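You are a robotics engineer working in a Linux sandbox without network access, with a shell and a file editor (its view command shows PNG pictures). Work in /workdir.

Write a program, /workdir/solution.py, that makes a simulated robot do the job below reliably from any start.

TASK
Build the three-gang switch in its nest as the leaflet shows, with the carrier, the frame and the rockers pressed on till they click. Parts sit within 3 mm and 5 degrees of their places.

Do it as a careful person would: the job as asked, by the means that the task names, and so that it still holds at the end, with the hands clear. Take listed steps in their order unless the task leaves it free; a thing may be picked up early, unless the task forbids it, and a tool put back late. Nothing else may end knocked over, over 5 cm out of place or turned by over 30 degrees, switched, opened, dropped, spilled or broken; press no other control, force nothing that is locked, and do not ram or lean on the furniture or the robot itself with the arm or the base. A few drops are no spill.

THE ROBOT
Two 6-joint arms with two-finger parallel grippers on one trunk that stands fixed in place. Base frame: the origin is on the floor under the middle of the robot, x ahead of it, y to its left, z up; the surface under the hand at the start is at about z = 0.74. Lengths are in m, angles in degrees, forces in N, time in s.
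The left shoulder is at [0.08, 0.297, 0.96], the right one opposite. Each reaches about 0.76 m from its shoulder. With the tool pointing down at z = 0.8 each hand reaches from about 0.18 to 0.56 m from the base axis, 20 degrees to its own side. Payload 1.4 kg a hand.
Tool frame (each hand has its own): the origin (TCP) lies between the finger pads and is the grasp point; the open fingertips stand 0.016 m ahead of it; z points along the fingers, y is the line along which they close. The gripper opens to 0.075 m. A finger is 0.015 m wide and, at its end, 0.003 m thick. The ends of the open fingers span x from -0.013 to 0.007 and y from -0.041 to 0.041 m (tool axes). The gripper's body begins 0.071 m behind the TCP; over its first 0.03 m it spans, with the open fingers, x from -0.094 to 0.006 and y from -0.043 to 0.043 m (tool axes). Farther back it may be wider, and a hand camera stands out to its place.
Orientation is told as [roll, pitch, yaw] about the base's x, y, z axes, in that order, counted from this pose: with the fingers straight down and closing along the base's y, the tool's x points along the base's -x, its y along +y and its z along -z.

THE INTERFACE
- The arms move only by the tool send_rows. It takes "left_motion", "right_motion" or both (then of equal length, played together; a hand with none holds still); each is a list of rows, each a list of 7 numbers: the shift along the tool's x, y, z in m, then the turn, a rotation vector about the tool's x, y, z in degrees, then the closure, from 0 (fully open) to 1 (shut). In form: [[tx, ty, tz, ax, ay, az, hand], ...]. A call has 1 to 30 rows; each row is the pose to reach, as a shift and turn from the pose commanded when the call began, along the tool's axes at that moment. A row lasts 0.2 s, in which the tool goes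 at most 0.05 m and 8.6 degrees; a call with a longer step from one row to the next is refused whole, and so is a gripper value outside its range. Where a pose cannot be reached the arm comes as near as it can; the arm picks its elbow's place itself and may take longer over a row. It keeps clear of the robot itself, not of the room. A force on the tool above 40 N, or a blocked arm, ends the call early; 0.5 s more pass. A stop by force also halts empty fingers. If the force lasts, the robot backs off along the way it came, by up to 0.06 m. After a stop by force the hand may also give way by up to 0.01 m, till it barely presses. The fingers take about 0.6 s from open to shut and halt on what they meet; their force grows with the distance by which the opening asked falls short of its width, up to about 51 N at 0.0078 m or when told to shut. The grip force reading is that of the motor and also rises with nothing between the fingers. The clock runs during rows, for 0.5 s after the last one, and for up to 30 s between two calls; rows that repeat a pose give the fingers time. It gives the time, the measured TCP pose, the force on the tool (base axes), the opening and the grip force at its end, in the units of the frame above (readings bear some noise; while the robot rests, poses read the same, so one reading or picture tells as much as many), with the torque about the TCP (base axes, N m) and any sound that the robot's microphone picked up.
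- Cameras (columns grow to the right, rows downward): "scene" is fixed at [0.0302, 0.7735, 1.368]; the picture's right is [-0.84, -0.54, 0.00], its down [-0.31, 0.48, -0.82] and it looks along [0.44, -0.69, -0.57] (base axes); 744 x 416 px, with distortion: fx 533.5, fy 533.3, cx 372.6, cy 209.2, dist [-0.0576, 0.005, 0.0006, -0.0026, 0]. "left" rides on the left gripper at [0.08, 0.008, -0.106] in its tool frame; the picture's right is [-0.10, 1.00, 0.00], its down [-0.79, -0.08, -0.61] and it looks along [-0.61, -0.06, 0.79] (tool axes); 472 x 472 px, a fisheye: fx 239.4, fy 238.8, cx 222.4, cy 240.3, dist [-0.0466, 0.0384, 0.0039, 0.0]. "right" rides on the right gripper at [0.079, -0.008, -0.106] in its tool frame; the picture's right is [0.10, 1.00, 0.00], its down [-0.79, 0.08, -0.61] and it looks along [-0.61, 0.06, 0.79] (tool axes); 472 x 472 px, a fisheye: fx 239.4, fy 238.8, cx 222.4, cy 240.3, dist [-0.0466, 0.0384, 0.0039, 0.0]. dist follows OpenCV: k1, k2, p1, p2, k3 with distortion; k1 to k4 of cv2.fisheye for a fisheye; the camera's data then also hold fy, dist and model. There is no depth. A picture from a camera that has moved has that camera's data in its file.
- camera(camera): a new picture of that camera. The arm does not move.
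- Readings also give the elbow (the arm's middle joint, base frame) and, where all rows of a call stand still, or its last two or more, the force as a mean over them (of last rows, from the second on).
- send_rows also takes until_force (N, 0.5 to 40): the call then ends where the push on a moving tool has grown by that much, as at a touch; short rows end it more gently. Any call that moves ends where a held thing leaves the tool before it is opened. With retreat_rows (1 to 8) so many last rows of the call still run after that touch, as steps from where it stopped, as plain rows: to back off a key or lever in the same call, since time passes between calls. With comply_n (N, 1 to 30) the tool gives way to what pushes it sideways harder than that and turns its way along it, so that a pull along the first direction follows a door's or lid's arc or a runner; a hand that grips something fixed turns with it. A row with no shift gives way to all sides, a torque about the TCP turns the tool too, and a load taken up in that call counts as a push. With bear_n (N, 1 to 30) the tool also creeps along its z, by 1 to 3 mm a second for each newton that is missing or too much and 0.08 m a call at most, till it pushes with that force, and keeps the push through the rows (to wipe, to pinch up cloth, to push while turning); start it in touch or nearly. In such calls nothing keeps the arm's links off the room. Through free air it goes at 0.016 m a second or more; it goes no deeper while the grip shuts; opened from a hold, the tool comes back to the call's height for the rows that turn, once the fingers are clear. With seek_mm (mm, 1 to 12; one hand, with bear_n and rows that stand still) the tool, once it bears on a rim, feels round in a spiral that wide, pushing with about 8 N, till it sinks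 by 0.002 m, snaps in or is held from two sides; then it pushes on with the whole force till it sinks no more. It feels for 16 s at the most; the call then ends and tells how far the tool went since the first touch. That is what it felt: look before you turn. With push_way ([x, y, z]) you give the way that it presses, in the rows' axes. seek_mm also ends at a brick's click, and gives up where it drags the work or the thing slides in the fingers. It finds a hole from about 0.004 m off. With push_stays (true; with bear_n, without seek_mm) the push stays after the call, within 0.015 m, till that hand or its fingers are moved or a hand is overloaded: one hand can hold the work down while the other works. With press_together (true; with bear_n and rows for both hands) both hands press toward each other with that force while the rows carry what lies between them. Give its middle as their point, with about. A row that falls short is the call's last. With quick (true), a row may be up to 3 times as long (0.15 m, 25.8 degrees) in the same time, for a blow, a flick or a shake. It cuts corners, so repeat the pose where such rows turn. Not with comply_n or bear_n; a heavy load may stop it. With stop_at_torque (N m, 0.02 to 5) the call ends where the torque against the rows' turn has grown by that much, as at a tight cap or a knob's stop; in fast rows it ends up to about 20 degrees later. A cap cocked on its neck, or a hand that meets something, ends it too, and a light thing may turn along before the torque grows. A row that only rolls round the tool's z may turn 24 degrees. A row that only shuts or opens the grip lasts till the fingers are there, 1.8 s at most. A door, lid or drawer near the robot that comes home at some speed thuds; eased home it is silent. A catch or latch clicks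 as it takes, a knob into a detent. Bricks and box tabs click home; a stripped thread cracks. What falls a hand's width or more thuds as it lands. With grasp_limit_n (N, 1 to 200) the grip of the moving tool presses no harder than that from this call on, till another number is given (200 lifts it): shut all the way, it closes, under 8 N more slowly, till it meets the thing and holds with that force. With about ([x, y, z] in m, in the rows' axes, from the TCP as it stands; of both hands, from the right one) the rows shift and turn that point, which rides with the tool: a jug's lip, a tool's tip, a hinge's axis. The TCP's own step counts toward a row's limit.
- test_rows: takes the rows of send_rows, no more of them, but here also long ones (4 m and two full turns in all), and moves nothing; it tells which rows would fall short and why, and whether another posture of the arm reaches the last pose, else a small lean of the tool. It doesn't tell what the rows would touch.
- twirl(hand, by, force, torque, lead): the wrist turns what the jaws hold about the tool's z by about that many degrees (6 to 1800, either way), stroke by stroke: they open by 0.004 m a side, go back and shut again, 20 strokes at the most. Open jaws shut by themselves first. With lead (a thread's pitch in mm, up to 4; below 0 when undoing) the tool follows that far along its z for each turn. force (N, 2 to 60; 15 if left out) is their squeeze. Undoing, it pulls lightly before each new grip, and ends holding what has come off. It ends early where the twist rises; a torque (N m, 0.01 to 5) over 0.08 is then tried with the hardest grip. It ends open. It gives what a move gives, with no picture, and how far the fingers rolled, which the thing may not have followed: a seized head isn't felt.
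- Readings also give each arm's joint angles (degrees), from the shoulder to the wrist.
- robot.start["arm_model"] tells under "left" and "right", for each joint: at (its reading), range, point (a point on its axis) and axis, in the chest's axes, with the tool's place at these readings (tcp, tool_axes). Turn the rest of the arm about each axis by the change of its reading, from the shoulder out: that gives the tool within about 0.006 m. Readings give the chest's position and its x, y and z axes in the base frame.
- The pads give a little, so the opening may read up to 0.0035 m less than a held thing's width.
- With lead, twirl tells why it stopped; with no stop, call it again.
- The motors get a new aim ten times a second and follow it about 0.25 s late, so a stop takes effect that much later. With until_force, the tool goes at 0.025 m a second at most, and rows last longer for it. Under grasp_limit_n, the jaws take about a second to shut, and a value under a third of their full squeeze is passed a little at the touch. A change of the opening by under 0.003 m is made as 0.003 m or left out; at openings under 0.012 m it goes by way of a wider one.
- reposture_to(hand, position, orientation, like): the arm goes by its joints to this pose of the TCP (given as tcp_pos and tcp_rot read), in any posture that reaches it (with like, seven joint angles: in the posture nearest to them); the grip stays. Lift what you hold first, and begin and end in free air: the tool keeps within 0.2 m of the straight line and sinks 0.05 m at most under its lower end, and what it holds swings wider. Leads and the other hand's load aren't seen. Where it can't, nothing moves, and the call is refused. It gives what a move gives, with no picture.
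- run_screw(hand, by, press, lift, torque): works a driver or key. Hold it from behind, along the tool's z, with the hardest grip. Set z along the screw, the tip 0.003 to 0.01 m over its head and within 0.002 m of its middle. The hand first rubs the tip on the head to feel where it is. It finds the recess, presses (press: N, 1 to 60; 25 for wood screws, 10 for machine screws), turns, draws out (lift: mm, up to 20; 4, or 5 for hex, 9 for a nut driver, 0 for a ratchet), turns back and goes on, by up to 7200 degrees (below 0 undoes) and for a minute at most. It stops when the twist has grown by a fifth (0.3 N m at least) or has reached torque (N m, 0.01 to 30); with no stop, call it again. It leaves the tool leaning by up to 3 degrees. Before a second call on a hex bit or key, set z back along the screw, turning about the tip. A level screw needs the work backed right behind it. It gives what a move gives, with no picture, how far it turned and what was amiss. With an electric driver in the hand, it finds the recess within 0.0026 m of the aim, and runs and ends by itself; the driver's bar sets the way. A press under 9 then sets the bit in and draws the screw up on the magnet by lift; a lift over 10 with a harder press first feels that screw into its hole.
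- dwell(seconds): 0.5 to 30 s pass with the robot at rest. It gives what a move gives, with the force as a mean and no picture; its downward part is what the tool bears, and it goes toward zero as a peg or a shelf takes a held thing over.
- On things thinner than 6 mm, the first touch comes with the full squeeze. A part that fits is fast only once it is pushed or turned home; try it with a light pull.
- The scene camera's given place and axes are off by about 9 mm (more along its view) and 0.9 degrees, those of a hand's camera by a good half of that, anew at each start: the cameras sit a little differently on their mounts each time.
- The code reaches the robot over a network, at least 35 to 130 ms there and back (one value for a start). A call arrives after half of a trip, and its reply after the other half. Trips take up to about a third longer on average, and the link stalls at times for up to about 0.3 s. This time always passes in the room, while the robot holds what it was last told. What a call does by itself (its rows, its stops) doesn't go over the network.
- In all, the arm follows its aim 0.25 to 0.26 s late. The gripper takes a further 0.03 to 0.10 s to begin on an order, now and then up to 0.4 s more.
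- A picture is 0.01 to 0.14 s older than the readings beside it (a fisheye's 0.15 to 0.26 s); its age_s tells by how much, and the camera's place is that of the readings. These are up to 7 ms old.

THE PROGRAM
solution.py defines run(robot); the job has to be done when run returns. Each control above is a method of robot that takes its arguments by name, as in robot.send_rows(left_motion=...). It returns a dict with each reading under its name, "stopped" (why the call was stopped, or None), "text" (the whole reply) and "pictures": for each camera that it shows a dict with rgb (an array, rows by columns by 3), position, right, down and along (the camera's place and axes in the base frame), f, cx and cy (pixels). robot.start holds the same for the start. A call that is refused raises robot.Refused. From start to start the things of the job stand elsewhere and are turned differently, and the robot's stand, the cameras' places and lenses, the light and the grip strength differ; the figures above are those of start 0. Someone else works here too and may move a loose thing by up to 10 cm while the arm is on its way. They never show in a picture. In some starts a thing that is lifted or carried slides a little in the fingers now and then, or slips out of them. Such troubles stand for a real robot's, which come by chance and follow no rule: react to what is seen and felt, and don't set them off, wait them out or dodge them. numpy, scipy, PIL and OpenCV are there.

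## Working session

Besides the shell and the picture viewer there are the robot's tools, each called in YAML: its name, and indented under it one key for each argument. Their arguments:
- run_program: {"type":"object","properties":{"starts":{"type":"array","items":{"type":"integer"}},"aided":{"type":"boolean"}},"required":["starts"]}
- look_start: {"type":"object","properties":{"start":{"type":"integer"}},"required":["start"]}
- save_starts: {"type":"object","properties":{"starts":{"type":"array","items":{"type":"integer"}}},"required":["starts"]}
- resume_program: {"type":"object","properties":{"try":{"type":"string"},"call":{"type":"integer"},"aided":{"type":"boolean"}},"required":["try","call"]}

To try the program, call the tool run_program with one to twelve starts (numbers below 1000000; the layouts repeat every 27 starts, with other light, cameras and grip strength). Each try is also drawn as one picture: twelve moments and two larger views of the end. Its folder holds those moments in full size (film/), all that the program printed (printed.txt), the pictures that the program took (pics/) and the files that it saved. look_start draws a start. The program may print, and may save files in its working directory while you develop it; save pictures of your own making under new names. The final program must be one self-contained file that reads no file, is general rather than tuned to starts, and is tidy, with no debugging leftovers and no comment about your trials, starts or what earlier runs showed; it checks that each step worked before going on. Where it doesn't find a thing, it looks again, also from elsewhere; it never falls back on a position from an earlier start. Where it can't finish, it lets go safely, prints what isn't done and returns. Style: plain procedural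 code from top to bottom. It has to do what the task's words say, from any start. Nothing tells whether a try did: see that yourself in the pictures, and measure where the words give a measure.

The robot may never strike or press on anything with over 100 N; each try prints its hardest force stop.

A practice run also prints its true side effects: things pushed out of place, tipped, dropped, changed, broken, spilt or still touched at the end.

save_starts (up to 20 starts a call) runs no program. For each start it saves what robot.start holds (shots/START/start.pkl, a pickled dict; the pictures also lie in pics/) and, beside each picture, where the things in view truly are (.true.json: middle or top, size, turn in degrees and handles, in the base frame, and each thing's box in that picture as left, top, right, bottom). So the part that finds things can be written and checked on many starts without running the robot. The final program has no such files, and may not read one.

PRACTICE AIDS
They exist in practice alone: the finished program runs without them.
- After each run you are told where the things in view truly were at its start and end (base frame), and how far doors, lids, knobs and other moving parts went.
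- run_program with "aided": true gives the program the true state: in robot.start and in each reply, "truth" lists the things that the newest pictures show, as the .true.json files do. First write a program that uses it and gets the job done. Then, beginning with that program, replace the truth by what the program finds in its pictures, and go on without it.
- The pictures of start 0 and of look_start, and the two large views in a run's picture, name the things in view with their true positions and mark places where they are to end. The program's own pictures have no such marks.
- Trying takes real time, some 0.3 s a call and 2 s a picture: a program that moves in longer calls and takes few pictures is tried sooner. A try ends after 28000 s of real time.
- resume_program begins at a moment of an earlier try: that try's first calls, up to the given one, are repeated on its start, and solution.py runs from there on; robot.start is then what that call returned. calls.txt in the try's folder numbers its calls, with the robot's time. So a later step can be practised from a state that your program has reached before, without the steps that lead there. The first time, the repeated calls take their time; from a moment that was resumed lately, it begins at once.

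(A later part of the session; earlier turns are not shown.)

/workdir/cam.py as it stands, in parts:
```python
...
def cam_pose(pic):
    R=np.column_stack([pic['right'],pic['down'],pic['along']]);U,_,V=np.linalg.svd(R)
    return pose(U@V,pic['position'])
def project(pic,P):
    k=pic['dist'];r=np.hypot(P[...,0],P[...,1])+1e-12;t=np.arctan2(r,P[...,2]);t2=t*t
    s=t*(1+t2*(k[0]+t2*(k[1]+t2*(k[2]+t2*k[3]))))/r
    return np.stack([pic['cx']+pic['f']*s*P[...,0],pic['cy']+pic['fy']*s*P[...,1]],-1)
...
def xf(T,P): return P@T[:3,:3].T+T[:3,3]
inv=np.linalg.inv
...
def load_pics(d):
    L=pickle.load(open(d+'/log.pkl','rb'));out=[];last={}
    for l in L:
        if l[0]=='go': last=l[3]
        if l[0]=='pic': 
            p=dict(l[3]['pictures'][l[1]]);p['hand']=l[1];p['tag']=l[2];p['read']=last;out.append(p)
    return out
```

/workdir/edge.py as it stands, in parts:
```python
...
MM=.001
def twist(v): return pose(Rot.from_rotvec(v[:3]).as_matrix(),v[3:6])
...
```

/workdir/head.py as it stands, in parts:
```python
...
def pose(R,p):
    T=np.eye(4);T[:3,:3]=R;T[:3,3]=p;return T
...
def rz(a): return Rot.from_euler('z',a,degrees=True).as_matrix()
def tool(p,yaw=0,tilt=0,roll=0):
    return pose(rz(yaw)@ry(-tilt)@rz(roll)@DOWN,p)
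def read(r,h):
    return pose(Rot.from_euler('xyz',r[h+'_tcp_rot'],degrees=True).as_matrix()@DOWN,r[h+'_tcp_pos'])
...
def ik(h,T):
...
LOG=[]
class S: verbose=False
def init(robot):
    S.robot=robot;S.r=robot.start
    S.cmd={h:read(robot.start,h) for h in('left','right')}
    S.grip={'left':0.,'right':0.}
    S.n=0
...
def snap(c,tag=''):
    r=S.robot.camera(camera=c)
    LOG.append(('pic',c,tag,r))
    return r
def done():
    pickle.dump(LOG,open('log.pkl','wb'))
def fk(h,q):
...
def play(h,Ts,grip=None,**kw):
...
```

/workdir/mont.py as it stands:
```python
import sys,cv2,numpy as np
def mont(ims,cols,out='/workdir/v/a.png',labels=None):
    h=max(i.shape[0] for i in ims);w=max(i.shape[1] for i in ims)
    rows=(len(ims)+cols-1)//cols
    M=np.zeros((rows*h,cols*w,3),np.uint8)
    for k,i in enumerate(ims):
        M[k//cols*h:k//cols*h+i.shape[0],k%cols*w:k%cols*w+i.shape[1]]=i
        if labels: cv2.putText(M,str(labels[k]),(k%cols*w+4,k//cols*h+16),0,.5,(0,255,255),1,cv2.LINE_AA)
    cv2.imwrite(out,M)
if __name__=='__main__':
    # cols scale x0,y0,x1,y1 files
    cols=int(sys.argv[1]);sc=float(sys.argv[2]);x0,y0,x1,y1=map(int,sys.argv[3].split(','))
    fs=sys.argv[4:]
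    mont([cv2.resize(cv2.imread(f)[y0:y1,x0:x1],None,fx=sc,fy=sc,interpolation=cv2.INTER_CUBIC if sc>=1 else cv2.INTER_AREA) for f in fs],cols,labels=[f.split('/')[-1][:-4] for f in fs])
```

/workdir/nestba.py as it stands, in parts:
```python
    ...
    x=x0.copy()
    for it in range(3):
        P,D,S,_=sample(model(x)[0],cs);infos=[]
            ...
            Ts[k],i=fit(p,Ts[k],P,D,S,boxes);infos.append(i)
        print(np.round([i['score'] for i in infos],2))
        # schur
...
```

View /workdir/v/a.png

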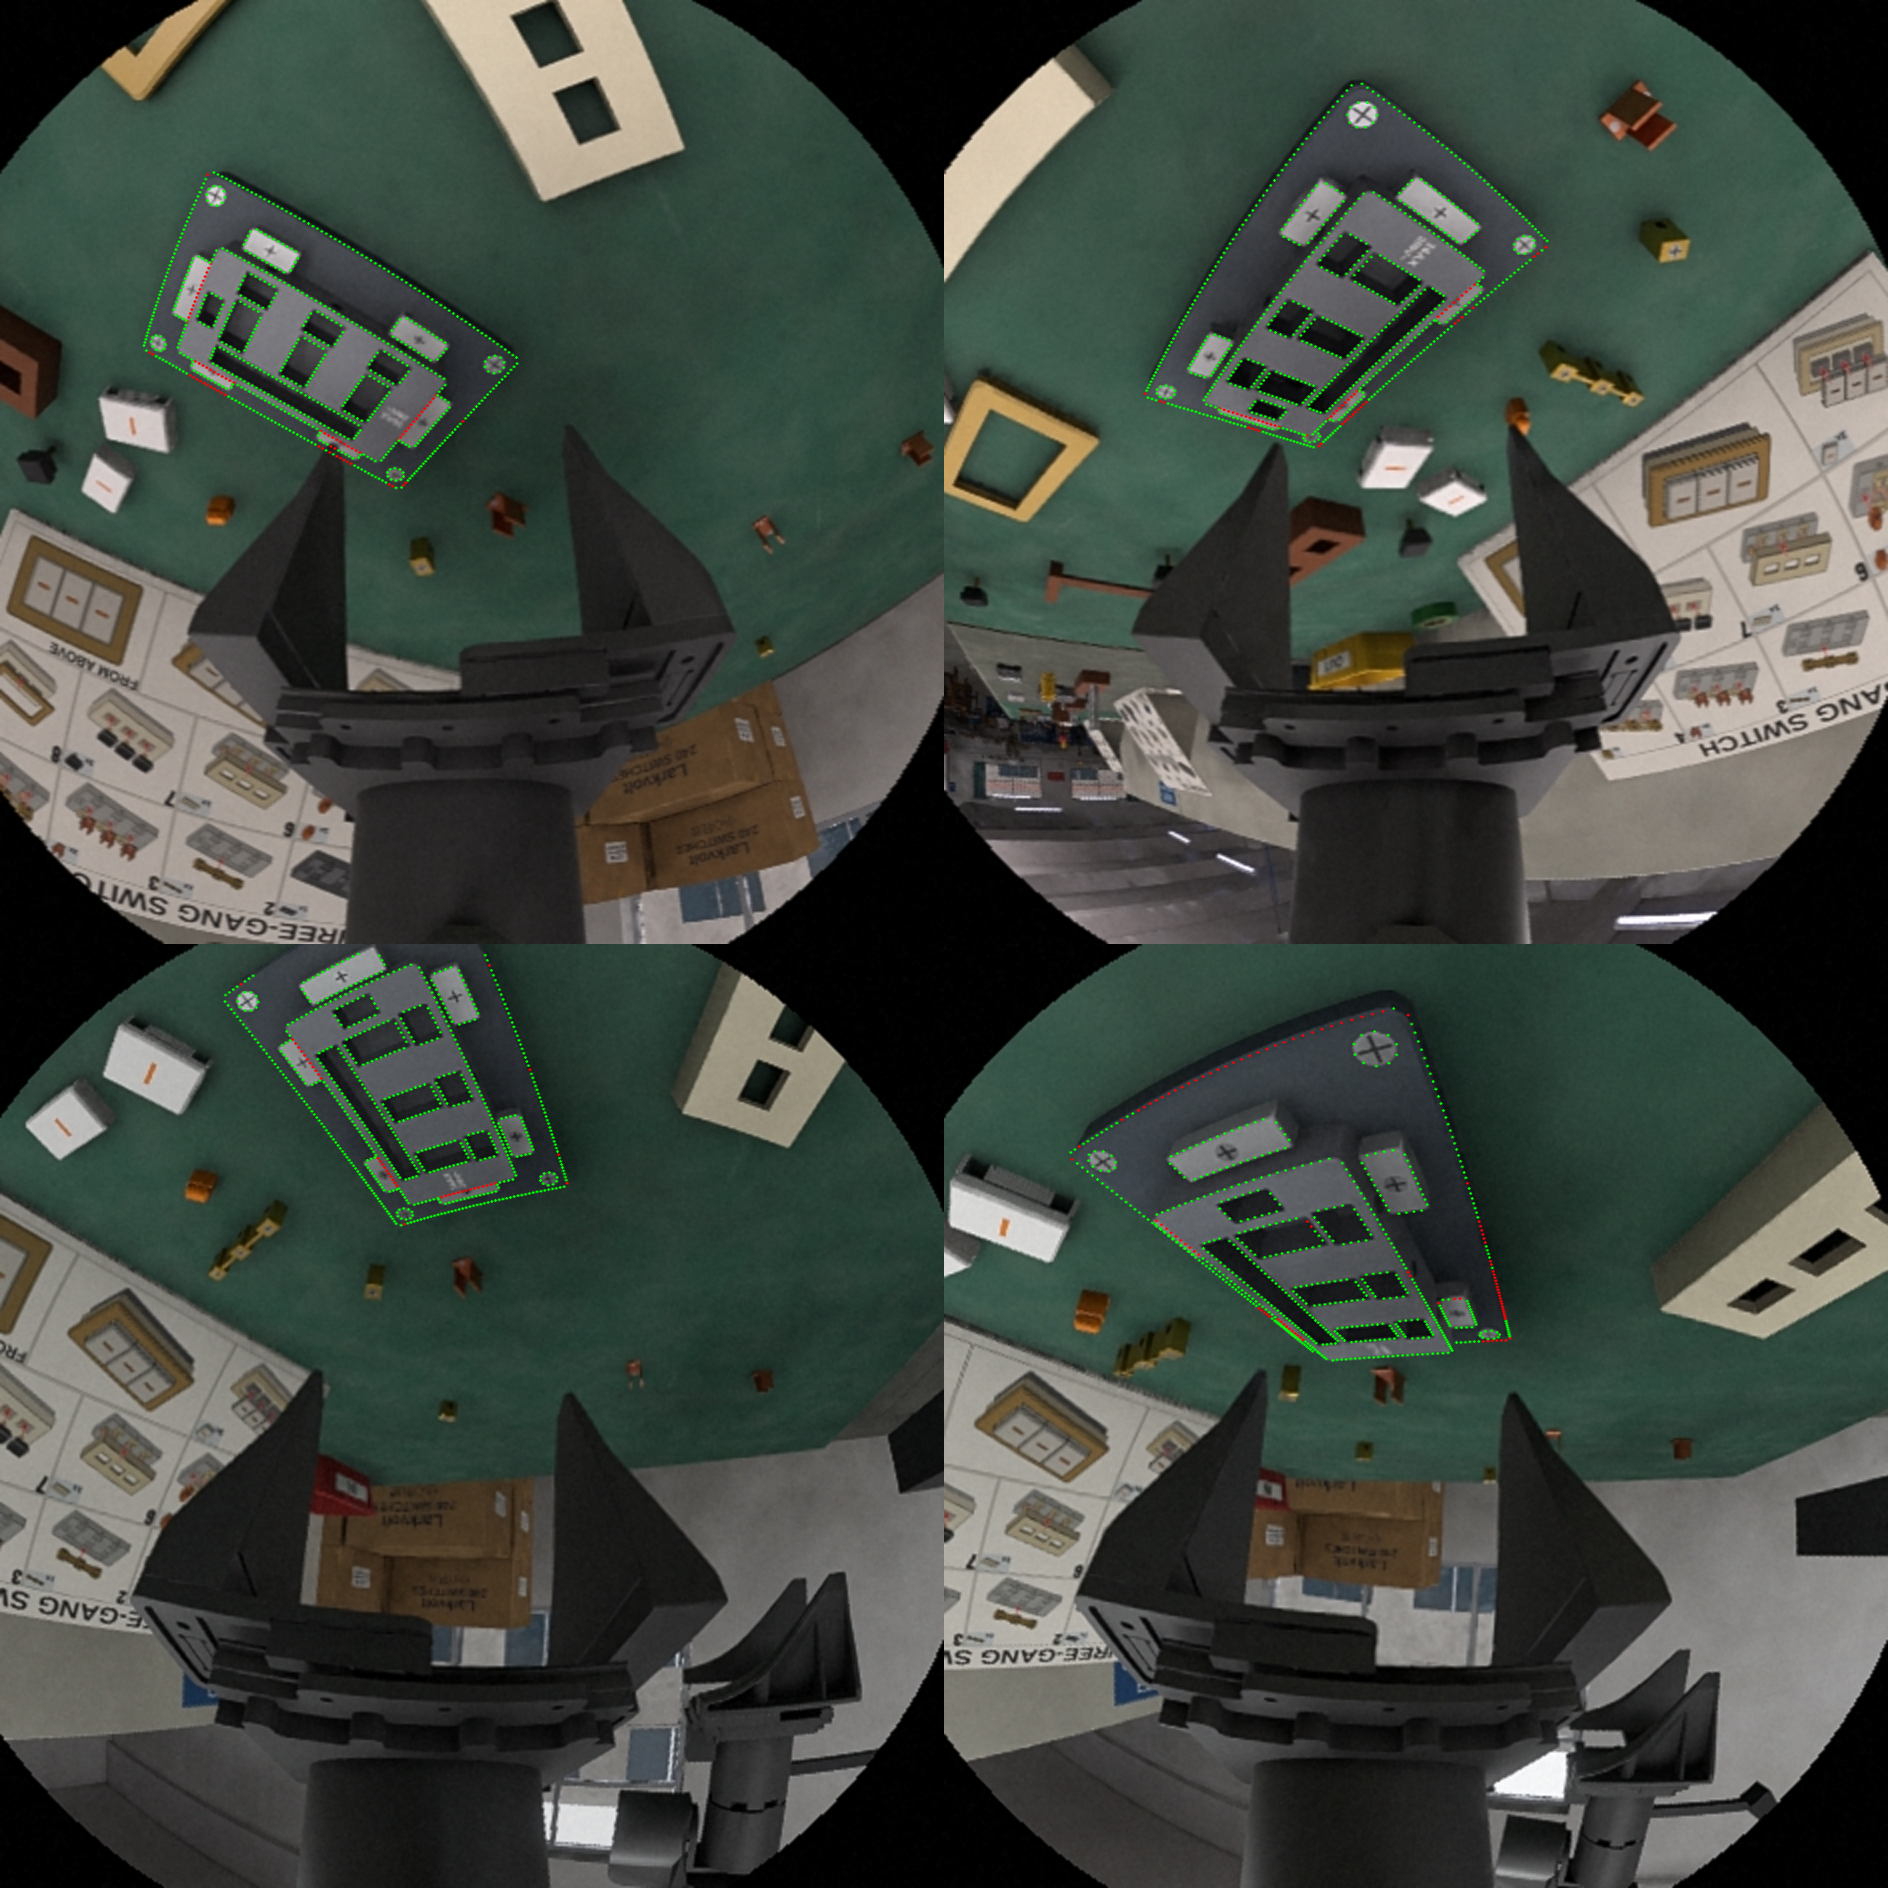

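```bash
cd /workdir; sed -i 's/for it in range(3)/for it in range(8)/; s/        print(np.round(\[i/        if it==7: print(np.round([i/' nestba.py; python3 nestba.py | tail -5
cat > kinba.py <<'E'
from edge import *
from head import fk
from scipy.optimize import least_squares
np.set_printoptions(precision=2,suppress=True,linewidth=200)
x,Ts,sc=pickle.load(open('nest27.pkl','rb'));pics=load_pics('runs/005_start27');N=pose(rz(-90),[.518,.03,.764])
idx=[0,1,3,4,5,6]
def gtorque(h,q):
    # lever arms of hand mass etc.
    out=[]
    def U(q):
        T=fk(h,q);b=np.radians(q[1]+q[3]-13.76);a=np.radians(q[1])
        ze=.264*np.cos(a);zw=ze+.2522*np.cos(b)
        return 1.5*ze*.5+1.0*(ze+zw)/2+.5*zw+.9*((T@[-.044,0,-.11,1])[2])
    for j in idx:
        e=np.zeros(7);e[j]=.01;out.append(-9.81*(U(q+e)-U(q-e))/np.radians(.02))
    return np.array(out)
for h in('left','right'):
    K=[k for k,p in enumerate(pics) if p['hand']==h]
    Rd=[read(pics[k]['read'],h) for k in K];C=[cam_pose(pics[k]) for k in K]
    X=np.mean([inv(a)@b for a,b in zip(Rd,C)],0);print(h,X[:3,3]*1000, np.std([inv(a)@b for a,b in zip(Rd,C)],0)[:3,3]*1000)
    U,_,V=np.linalg.svd(X[:3,:3]);X[:3,:3]=U@V
    Q=np.array([ik(h,c@inv(X))[0] for c in C]);G=np.array([gtorque(h,q) for q in Q])
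    dirs=np.tanh(np.vstack([np.zeros(7),np.diff(Q,axis=0)]))[:,idx]
    obs=[inv(Ts[k]) for k in K]
    def res(v,mode,raw=False):
        out=[]
        for q,g,d,o in zip(Q,G,dirs,obs):
            q=q.copy();q[idx]+=v[:6]+('g' in mode)*v[18:24]*g+('b' in mode)*v[24:30]*d+('s' in mode)*v[30:36]*(q[idx]-Q.mean(0)[idx])/57
            Cm=fk(h,q)@twist(np.r_[np.radians(v[6:9]),v[9:12]*MM])@X
            E=inv(N@twist(np.r_[np.radians(v[12:15]),v[15:18]*MM])@o)@Cm
            Tn=inv(N@twist(np.r_[np.radians(v[12:15]),v[15:18]*MM]));E=Tn@Cm@inv(o)
            out.append(np.r_[Rot.from_matrix(E[:3,:3]).as_rotvec(degrees=True),E[:3,3]*1000])
        out=np.array(out)
        if raw: return out
        return np.r_[(out/[.15,.15,.15,.3,.3,.3]).ravel(),v[:6]/3,v[6:9]/.5,v[9:12]/4,v[12:15]/[.05,.05,.3],v[15:18]/[.3,.3,.1],v[18:]/2]
    print('raw',res(np.zeros(36),'',True).mean(0),res(np.zeros(36),'',True).std(0))
    for mode in('','g','b','gb','s','gbs'):
        s=least_squares(res,np.zeros(36),args=(mode,),loss='soft_l1');r=res(s.x,mode,True)
        print(mode,'rms',np.sqrt((r**2).mean(0)),'off',s.x[:6],'mount',s.x[6:12],'nest',s.x[12:18],'\n     g',s.x[18:24],'b',s.x[24:30],'s',s.x[30:])
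    print(G.mean(0),G.std(0))
E
python3 kinba.py
```

```text
[0.82 0.75 0.82 0.83 0.82 0.86 0.82 0.83 0.82 0.86 0.83 0.84 0.83 0.88
 0.83 0.82 0.83 0.79 0.8  0.82 0.81 0.86 0.76 0.84 0.79 0.8  0.82 0.81
 0.81 0.82 0.81 0.84 0.82 0.8  0.76 0.82 0.84 0.84 0.79 0.82 0.82 0.81
 0.81 0.8  0.86 0.79 0.84 0.78]
{'barw': 72.24, 'bard': 9.07, 'bary': 17.94, 'cw': 12.42, 'cd': 20.54, 'cy': 0.4, 'pitch': 29.99, 'tw': 14.38, 'td': 10.09, 'ty': -17.33, 'lw': 8.38, 'ld': 14.38, 'lx': 44.43, 'ly': 0.25, 'bx': 33.98, 'by': 31.45, 'bw': 21.7, 'bd': 9.68, 'bz': -6.65, 'ex': 57.51, 'ew': 9.4, 'ed': 29.53, 'sx': 66.79, 'sy': 37.82, 'sz': -13.34, 'sr': 4.11, 'pw': 148.92, 'pd': 91.6}
left [  78.18    7.54 -104.94] [0.17 0.39 0.16]
raw [ 0.43 -0.7   0.66  6.51 10.55 -3.42] [0.3  0.41 0.21 6.69 2.85 2.32]
 rms [0.21 0.23 0.21 0.98 1.   0.6 ] off [-0.48 -0.78  0.66  1.06 -0.12 -0.83] mount [ 0.65 -0.41  0.04 11.01 -1.47 -5.89] nest [-0.07 -0.47  0.04 -0.21 -3.44  0.  ] 
     g [0. 0. 0. 0. 0. 0.] b [0. 0. 0. 0. 0. 0.] s [0. 0. 0. 0. 0. 0.]
g rms [0.19 0.26 0.21 1.08 0.79 0.59] off [-0.52 -1.01  0.83  1.03 -0.22 -0.72] mount [ 0.54 -0.45  0.03 11.24 -0.83 -4.87] nest [-0.06 -0.54  0.2  -0.18 -2.71  0.  ] 
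     g [ 0.    0.03 -0.1   0.83  0.07 -0.02] b [0. 0. 0. 0. 0. 0.] s [0. 0. 0. 0. 0. 0.]
b rms [0.19 0.2  0.14 0.54 0.55 0.47] off [-0.42 -0.1   0.36  0.97 -0.19 -0.68] mount [  0.59  -0.47   0.03   9.56  -0.9  -10.01] nest [-0.32 -0.4   0.19 -0.18 -3.86  0.01] 
     g [ 0. -0. -0. -0.  0. -0.] b [-0.15 -0.07 -0.02  0.01 -0.1  -0.01] s [0. 0. 0. 0. 0. 0.]
gb rms [0.18 0.22 0.14 0.53 0.5  0.51] off [-0.45 -0.48 -0.1   0.88 -0.22 -0.66] mount [ 0.52 -0.57  0.03  9.95 -0.59 -7.8 ] nest [-0.13 -0.49  0.25 -0.18 -2.98  0.  ] 
     g [-0.    0.01  0.09  0.59  0.59 -0.03] b [-0.15 -0.06 -0.01  0.02 -0.11 -0.  ] s [0. 0. 0. 0. 0. 0.]
s rms [0.18 0.27 0.19 0.88 0.71 0.53] off [-0.72  0.11 -0.54  1.36 -0.3  -0.78] mount [ 0.64 -0.45  0.04 10.28 -1.09 -7.55] nest [-0.09 -0.64  0.33 -0.05 -0.14  0.01] 
     g [-0. -0.  0.  0.  0. -0.] b [ 0.  0. -0.  0.  0. -0.] s [-1.16 -0.16  0.01 -0.39 -0.24 -0.01]
gbs rms [0.18 0.24 0.15 0.41 0.34 0.42] off [-0.65  0.97 -0.85  0.58 -0.34 -0.68] mount [ 0.56 -0.53  0.03  9.37 -0.65 -9.67] nest [-0.03 -0.65  0.39 -0.08 -0.22  0.  ] 
     g [ 0.   -0.07  0.15  0.63 -0.4  -0.02] b [-0.14 -0.06 -0.01  0.02 -0.07  0.02] s [-0.87  0.25  0.06  0.15 -0.56 -0.08]
[ 0.   10.92  4.93  0.36 -0.05  0.  ] [0.   0.89 0.17 0.15 0.11 0.  ]
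right [  79.25   -7.57 -107.56] [0.25 0.35 0.17]
raw [-1.75  2.38 -4.21 -2.52 -1.72  5.07] [1.2  0.47 0.48 3.85 4.95 1.65]
 rms [0.22 0.16 0.17 1.47 0.81 0.47] off [ 0.5  -0.02  0.22  0.31  1.2  -5.04] mount [-0.31 -0.13 -0.09  4.34  1.56  2.15] nest [-0.05  0.01  0.4   0.44 -3.98  0.02] 
     g [0. 0. 0. 0. 0. 0.] b [0. 0. 0. 0. 0. 0.] s [0. 0. 0. 0. 0. 0.]
g rms [0.18 0.24 0.17 1.36 0.77 0.38] off [ 0.31  1.55 -1.51  0.25  1.02 -5.26] mount [-0.17 -0.18 -0.08  3.17  0.89  1.23] nest [-0.    0.02  0.4   0.21 -0.26  0.  ] 
     g [ 0.   -0.07  0.13  0.72  0.09 -0.01] b [0. 0. 0. 0. 0. 0.] s [0. 0. 0. 0. 0. 0.]
b rms [0.22 0.16 0.15 0.89 0.5  0.54] off [ 0.43  0.86 -0.71  0.26  1.19 -4.67] mount [-0.15 -0.07 -0.08  3.43  0.62 -0.54] nest [-0.05  0.04 -0.09  0.26 -0.97  0.02] 
     g [ 0.  0. -0. -0. -0.  0.] b [-0.17 -0.07 -0.02 -0.02 -0.05 -0.05] s [0. 0. 0. 0. 0. 0.]
gb rms [0.18 0.2  0.14 0.83 0.45 0.31] off [ 0.35  1.45 -2.04  0.32  1.   -4.75] mount [ 0.02 -0.3  -0.08  2.94  0.59  1.13] nest [-0.01  0.06 -0.13  0.11 -0.19  0.  ] 
     g [ 0.   -0.06  0.22  0.76  1.32  0.  ] b [-0.17 -0.    0.05  0.03 -0.05 -0.02] s [0. 0. 0. 0. 0. 0.]
s rms [0.21 0.2  0.19 1.11 0.78 0.4 ] off [ 0.34  1.2  -1.15  0.6   1.09 -5.09] mount [-0.19 -0.29 -0.08  2.36  0.91 -1.11] nest [-0.04  0.01  0.25  0.06 -0.04  0.01] 
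     g [-0. -0.  0. -0.  0.  0.] b [-0. -0.  0.  0. -0. -0.] s [-1.98 -0.81 -0.31 -0.49 -0.3   0.04]
gbs rms [0.17 0.2  0.14 0.79 0.46 0.29] off [ 0.36  1.94 -2.06 -0.16  1.01 -4.77] mount [-0.03 -0.26 -0.08  2.62  0.51  0.35] nest [-0.01  0.09 -0.09  0.08 -0.14 -0.  ] 
     g [ 0.   -0.1   0.26  1.19  1.39  0.01] b [-0.17 -0.02  0.02  0.02 -0.04 -0.  ] s [-0.25  0.4   0.26  0.53  0.05 -0.04]
[ 0.   11.06  4.97  0.47  0.03  0.  ] [0.   0.85 0.16 0.2  0.11 0.  ]
```

```bash
cd /workdir; cat >> head.py <<'E'
def okpose(h,T,lim=.505):
    q,d=ik(h,T)
    return d<lim and abs(q[4])<85 and abs(q[6])<112 and 8<q[5]<172 and q[3]<170 and -80<q[1]<112
def jgo(h,T,grip=None,hold=2):
    q0,q1=ik(h,S.cmd[h])[0],ik(h,T)[0]
    n=1
    while True:
        Ts=[fk(h,q0+(q1-q0)*k/n) for k in range(n+1)]
        if all(np.linalg.norm((b-a)[:3,3])<.04 and Rot.from_matrix(a[:3,:3].T@b[:3,:3]).magnitude()<np.radians(7.5) for a,b in zip(Ts,Ts[1:])): break
        n+=1
    Ts=Ts[1:]+[T]*hold
    while Ts:
        r=play(h,Ts[:20],grip);Ts=Ts[20:]
    LOG.append(('go',h,T,{k:v for k,v in r.items() if k!='pictures'}))
    return r
def up(T,z):
    T=T.copy();T[2,3]=max(z,T[2,3]);return T
E
cat > solution.py <<'E'
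import sys;sys.path.insert(0,'/workdir')
from head import *
def run(robot):
    init(robot)
    P={'left':[('contact',.453,.32),('terminal',.53,.501),('bar',.653,.076),('lamp',.644,.028),('carrier',.367,.029)],'right':[('toggle',.542,-.225),('frame',.41,-.134),('rocker',.36,-.086)]}
    for h,s in(('left',1),('right',-1)):
        jgo(h,tool([.33,.4*s,.95],0,0))
    for h,s in(('left',1),('right',-1)):
        for g in(0,.3,.6,.85,1):
            jgo(h,tool([.25,.42*s,.92],0,-20),grip=g,hold=5);snap(h,'finger')
        jgo(h,tool([.25,.42*s,.92],0,-20),grip=0,hold=5)
        for name,x,y in P[h]:
            rad=np.degrees(np.arctan2(y-.3*s,x-.06));big=name in('carrier','frame')
            for tilt,dist,ang,dy in[(55,.07,50,-45),(55,.07,50,0),(55,.07,50,45),(55,.075,65,20),(30,.10,20,0)]:
                dist*=1.4 if big else 1
                yaw=rad+dy;e=np.array([np.cos(np.radians(yaw)),np.sin(np.radians(yaw)),0])
                c=np.array([x,y,.75])-e*dist*np.sin(np.radians(ang));c[2]+=dist*np.cos(np.radians(ang))+.008
                T=tool([0,0,0],yaw,tilt);T[:3,3]=c-T[:3,:3]@[.08,0,-.106]
                T[2,3]=max(T[2,3],.80)
                if not okpose(h,T) or T[0,3]>.73: print('skip',name,tilt,dy);continue
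                jgo(h,up(S.cmd[h],.86),hold=0);jgo(h,up(T,.86),hold=0);jgo(h,T,hold=3);snap(h,name)
        jgo(h,up(S.cmd[h],.9));jgo(h,tool([.33,.4*s,.95],0,0))
    # the left fingers seen by the right camera
    jgo('left',tool([.40,.04,.86],0,0),grip=.6)
    for p,yaw,tilt in[([.40,-.10,.93],80,-10),([.42,-.07,.92],60,0),([.48,-.07,.90],75,10)]:
        jgo('right',tool(p,yaw,tilt));snap('right','side')
    done()
E
```

```text
(no output)
```

run_program:
  starts: [27]
  aided: true

```text
start 27: the program ran to its end; ended at 187 s after 155 calls; force stops 0; side effects: none; picture: runs/008_start27/film.png
truly, at the start (base frame, m): common bar middle [0.653, 0.076, 0.749], turned 15.0 degrees; neon lamp block middle [0.644, 0.028, 0.749], turned 40.0 degrees; screw terminal middle [0.6, 0.144, 0.749], turned -125.0 degrees; seesaw contact middle [0.326, 0.359, 0.749], turned -108.0 degrees; plunger toggle middle [0.542, -0.225, 0.753], turned -173.0 degrees; screw terminal middle [0.53, 0.501, 0.749], turned -2.0 degrees; seesaw contact middle [0.453, 0.32, 0.749], turned 1.0 degrees; plunger toggle middle [0.378, -0.369, 0.753], turned 17.0 degrees; screw terminal middle [0.635, 0.348, 0.749], turned -46.0 degrees; seesaw contact middle [0.545, 0.161, 0.749], turned 6.0 degrees; plunger toggle middle [0.685, -0.1, 0.753], turned 121.0 degrees; toggle carrier middle [0.367, 0.029, 0.749], turned -115.0 degrees; gold frame middle [0.41, -0.134, 0.744], turned 74.0 degrees; white rocker middle [0.36, -0.086, 0.746], turned 22.0 degrees; frame rest middle [0.508, -0.32, 0.747], turned -90.0 degrees; switch housing middle [0.518, 0.03, 0.757], turned -90.0 degrees
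truly, at the end (base frame, m): common bar middle [0.653, 0.076, 0.749], turned 15.0 degrees; neon lamp block middle [0.644, 0.028, 0.749], turned 40.0 degrees; screw terminal middle [0.6, 0.144, 0.749], turned -125.0 degrees; seesaw contact middle [0.326, 0.359, 0.749], turned -108.0 degrees; plunger toggle middle [0.542, -0.225, 0.753], turned -173.0 degrees; screw terminal middle [0.53, 0.501, 0.749], turned -2.0 degrees; seesaw contact middle [0.453, 0.32, 0.749], turned 1.0 degrees; plunger toggle middle [0.378, -0.369, 0.753], turned 17.0 degrees; screw terminal middle [0.635, 0.348, 0.749], turned -46.0 degrees; seesaw contact middle [0.545, 0.161, 0.749], turned 6.0 degrees; plunger toggle middle [0.685, -0.1, 0.753], turned 121.0 degrees; toggle carrier middle [0.367, 0.029, 0.749], turned -115.0 degrees; gold frame middle [0.41, -0.134, 0.744], turned 74.0 degrees; white rocker middle [0.677, -0.05, 0.746], turned -100.0 degrees; white rocker middle [0.612, -0.038, 0.746], turned -159.0 degrees; white rocker middle [0.36, -0.086, 0.746], turned 22.0 degrees
skip bar 55 -45
skip bar 55 0
skip bar 55 45
skip bar 55 20
skip bar 30 0
skip lamp 55 -45
skip lamp 55 0
skip lamp 55 45
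skip lamp 55 20
skip lamp 30 0
SHORT ["right joints allow a turn about the tool's z of: [160.0, -80.0]", 'chest position: [-0.0001, -0.0, 0.9601]', 'chest axes: [[1.0, 0.0, 0.0], [0.0, 1.0, 0.0], [0.0, 0.0, 1.0]]'] None
SHORT ["right joints allow a turn about the tool's z of: [160.0, -80.0]", 'chest position: [-0.0001, -0.0, 0.9601]', 'chest axes: [[1.0, 0.0, 0.0], [0.0, 1.0, 0.0], [0.0, 0.0, 1.0]]'] None
SHORT ["right joints allow a turn about the tool's z of: [160.0, -80.0]", 'chest position: [-0.0001, -0.0, 0.9601]', 'chest axes: [[1.0, 0.0, 0.0], [0.0, 1.0, 0.0], [0.0, 0.0, 1.0]]'] None
```

```bash
cd /workdir; python3 - <<'E'
from cam import *
from mont import *
P=load_pics('runs/008_start27')
pos=dict(contact=(.453,.32),terminal=(.53,.501),carrier=(.367,.029),toggle=(.542,-.225),frame=(.41,-.134),rocker=(.36,-.086))
ims=[]
for p in P:
    if p['tag'] in pos:
        u,v=project(p,xf(inv(cam_pose(p)),np.array([*pos[p['tag']],.749]))).astype(int)
        r=170 if p['tag'] in('carrier','frame') else 85
        im=np.pad(p['rgb'][...,::-1],((200,200),(200,200),(0,0)))[v+200-r:v+200+r,u+200-r:u+200+r][::-1,::-1]
        ims.append((255*(cv2.resize(im,(340,340),interpolation=cv2.INTER_CUBIC)/255.)**.75).astype(np.uint8))
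mont(ims,5)
E
```

```text
(no output)
```

View /workdir/v/a.png

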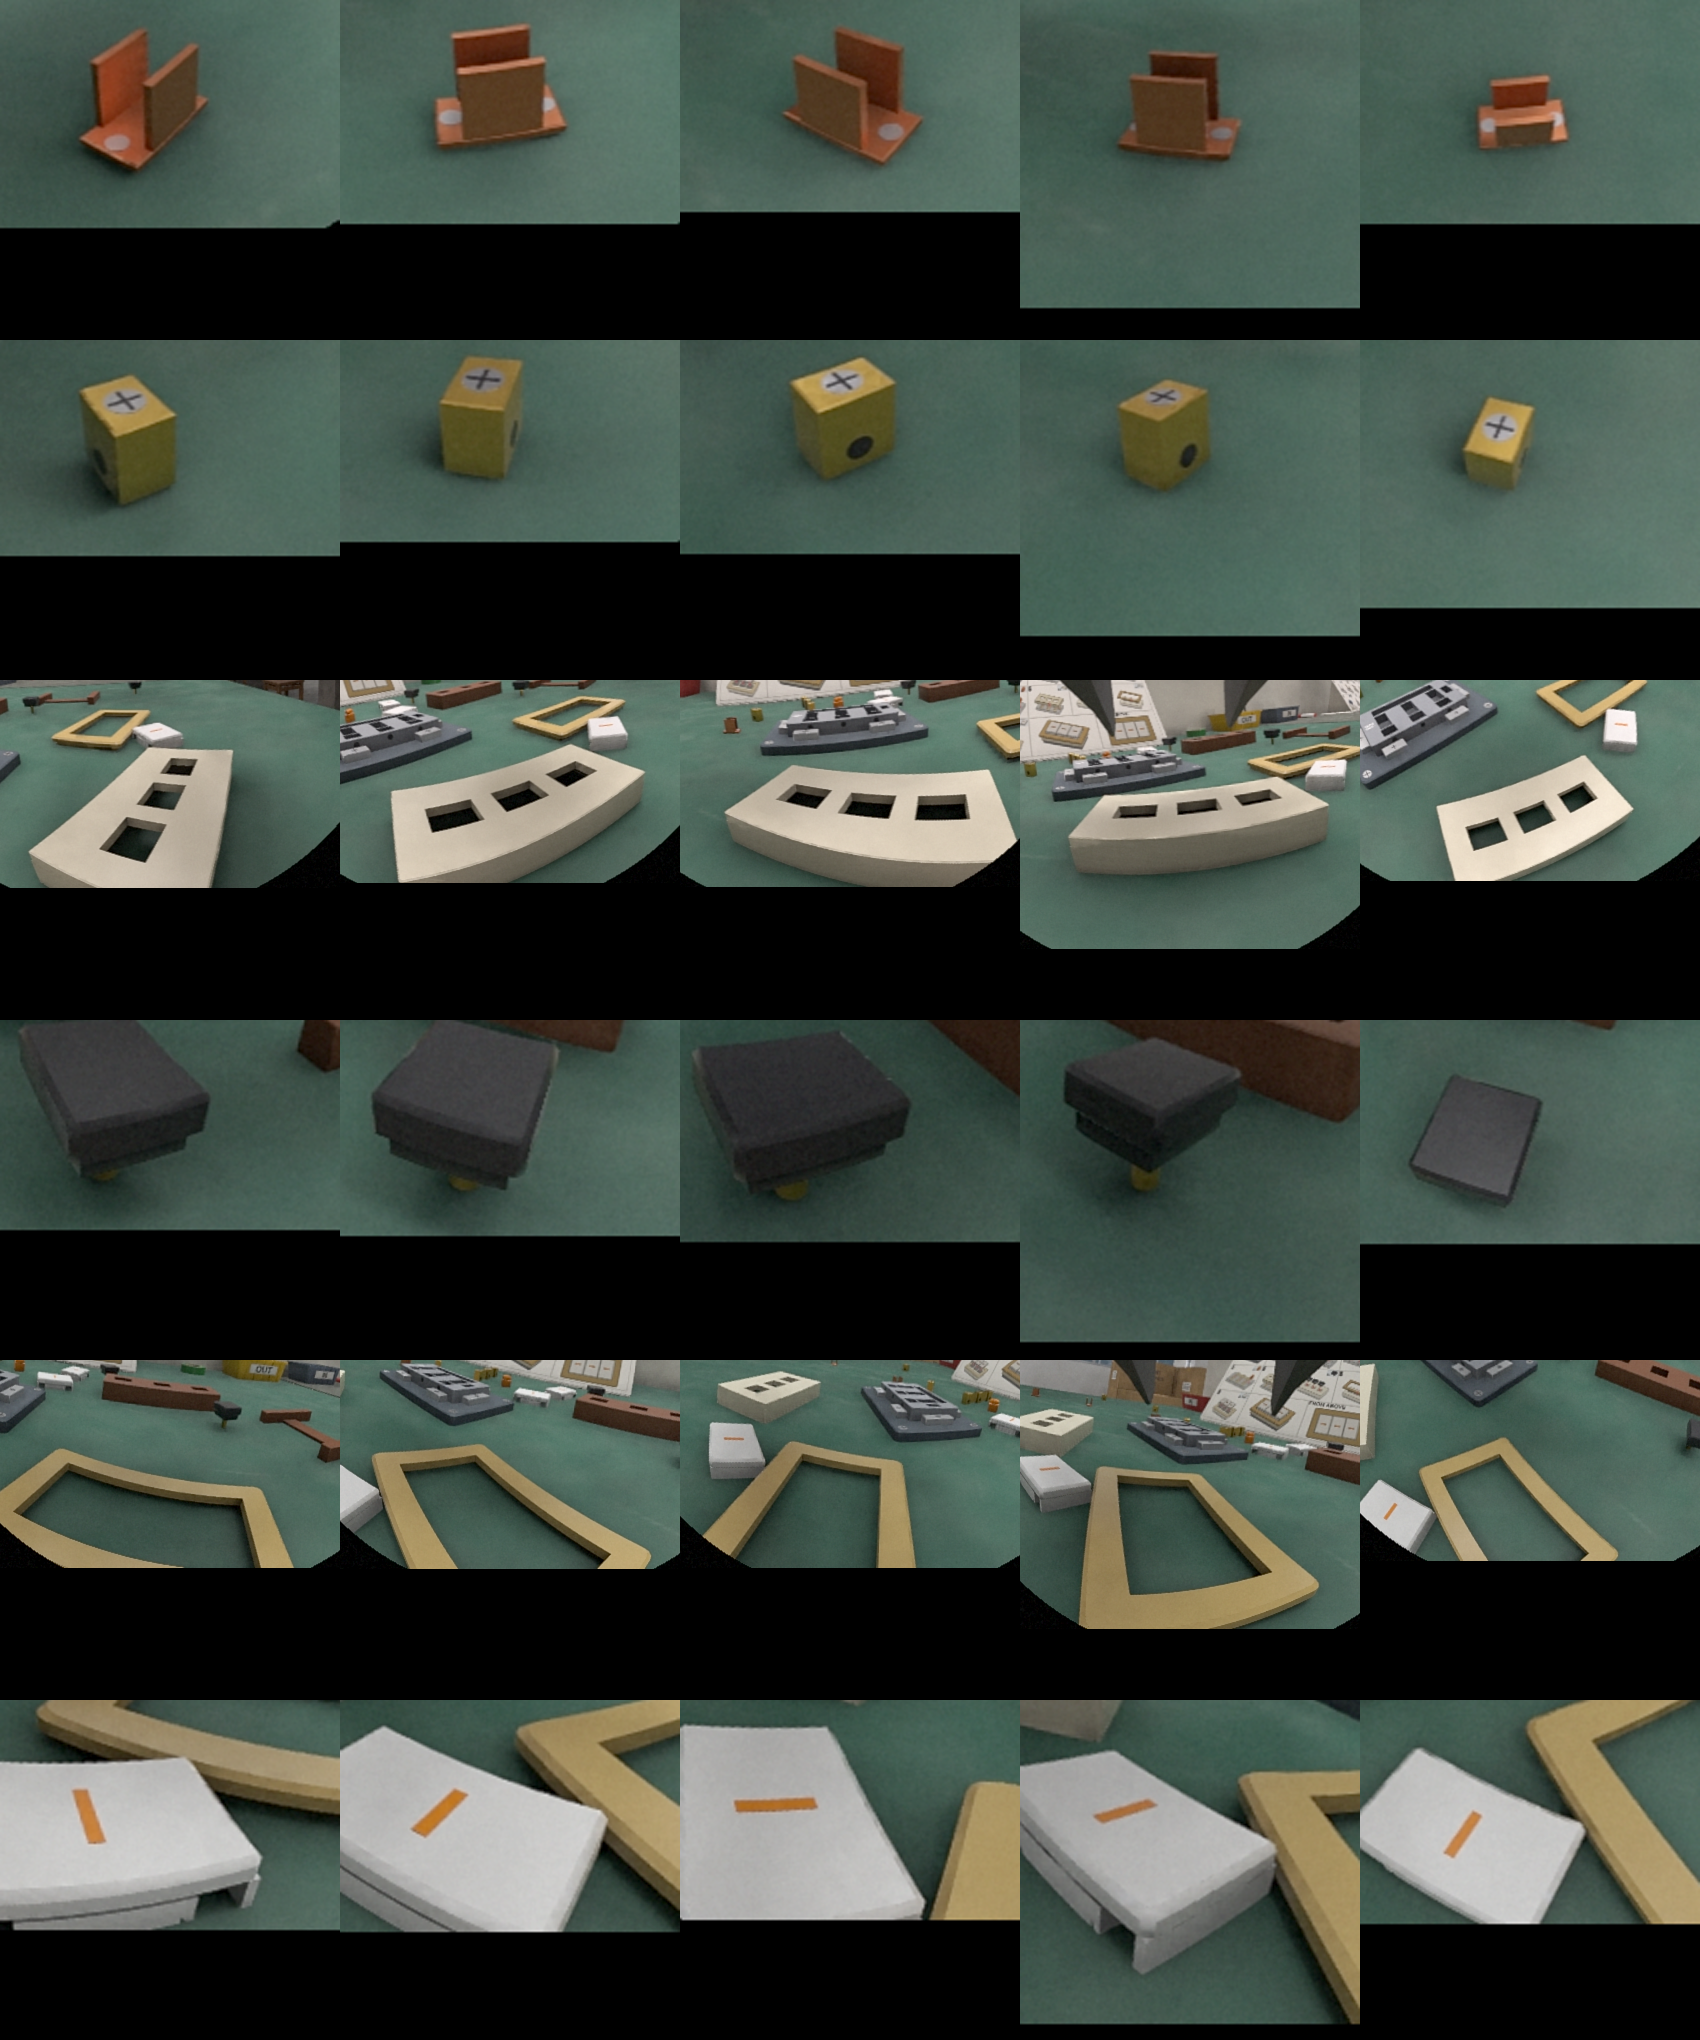

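```bash
cd /workdir; python3 - <<'E'
from cam import *
from mont import *
P=load_pics('runs/008_start27')
F=[p for p in P if p['tag']=='finger']
print([p['read'][p['hand']+'_width'] for p in F])
g=lambda im:(255*(im/255.)**.6).astype(np.uint8)
ims=[g(cv2.resize(p['rgb'][190:370,80:380,::-1],None,fx=3,fy=3,interpolation=cv2.INTER_CUBIC)) for p in (F[0],F[2],F[4],F[7])]
ims+=[g(cv2.resize(p['rgb'][150:330,80:380,::-1],None,fx=3,fy=3,interpolation=cv2.INTER_CUBIC)) for p in P if p['tag']=='side'][:2]
mont(ims,2)
E
```

```text
[0.075, 0.053, 0.03, 0.011, 0.0, 0.075, 0.053, 0.03, 0.011, 0.0]
```

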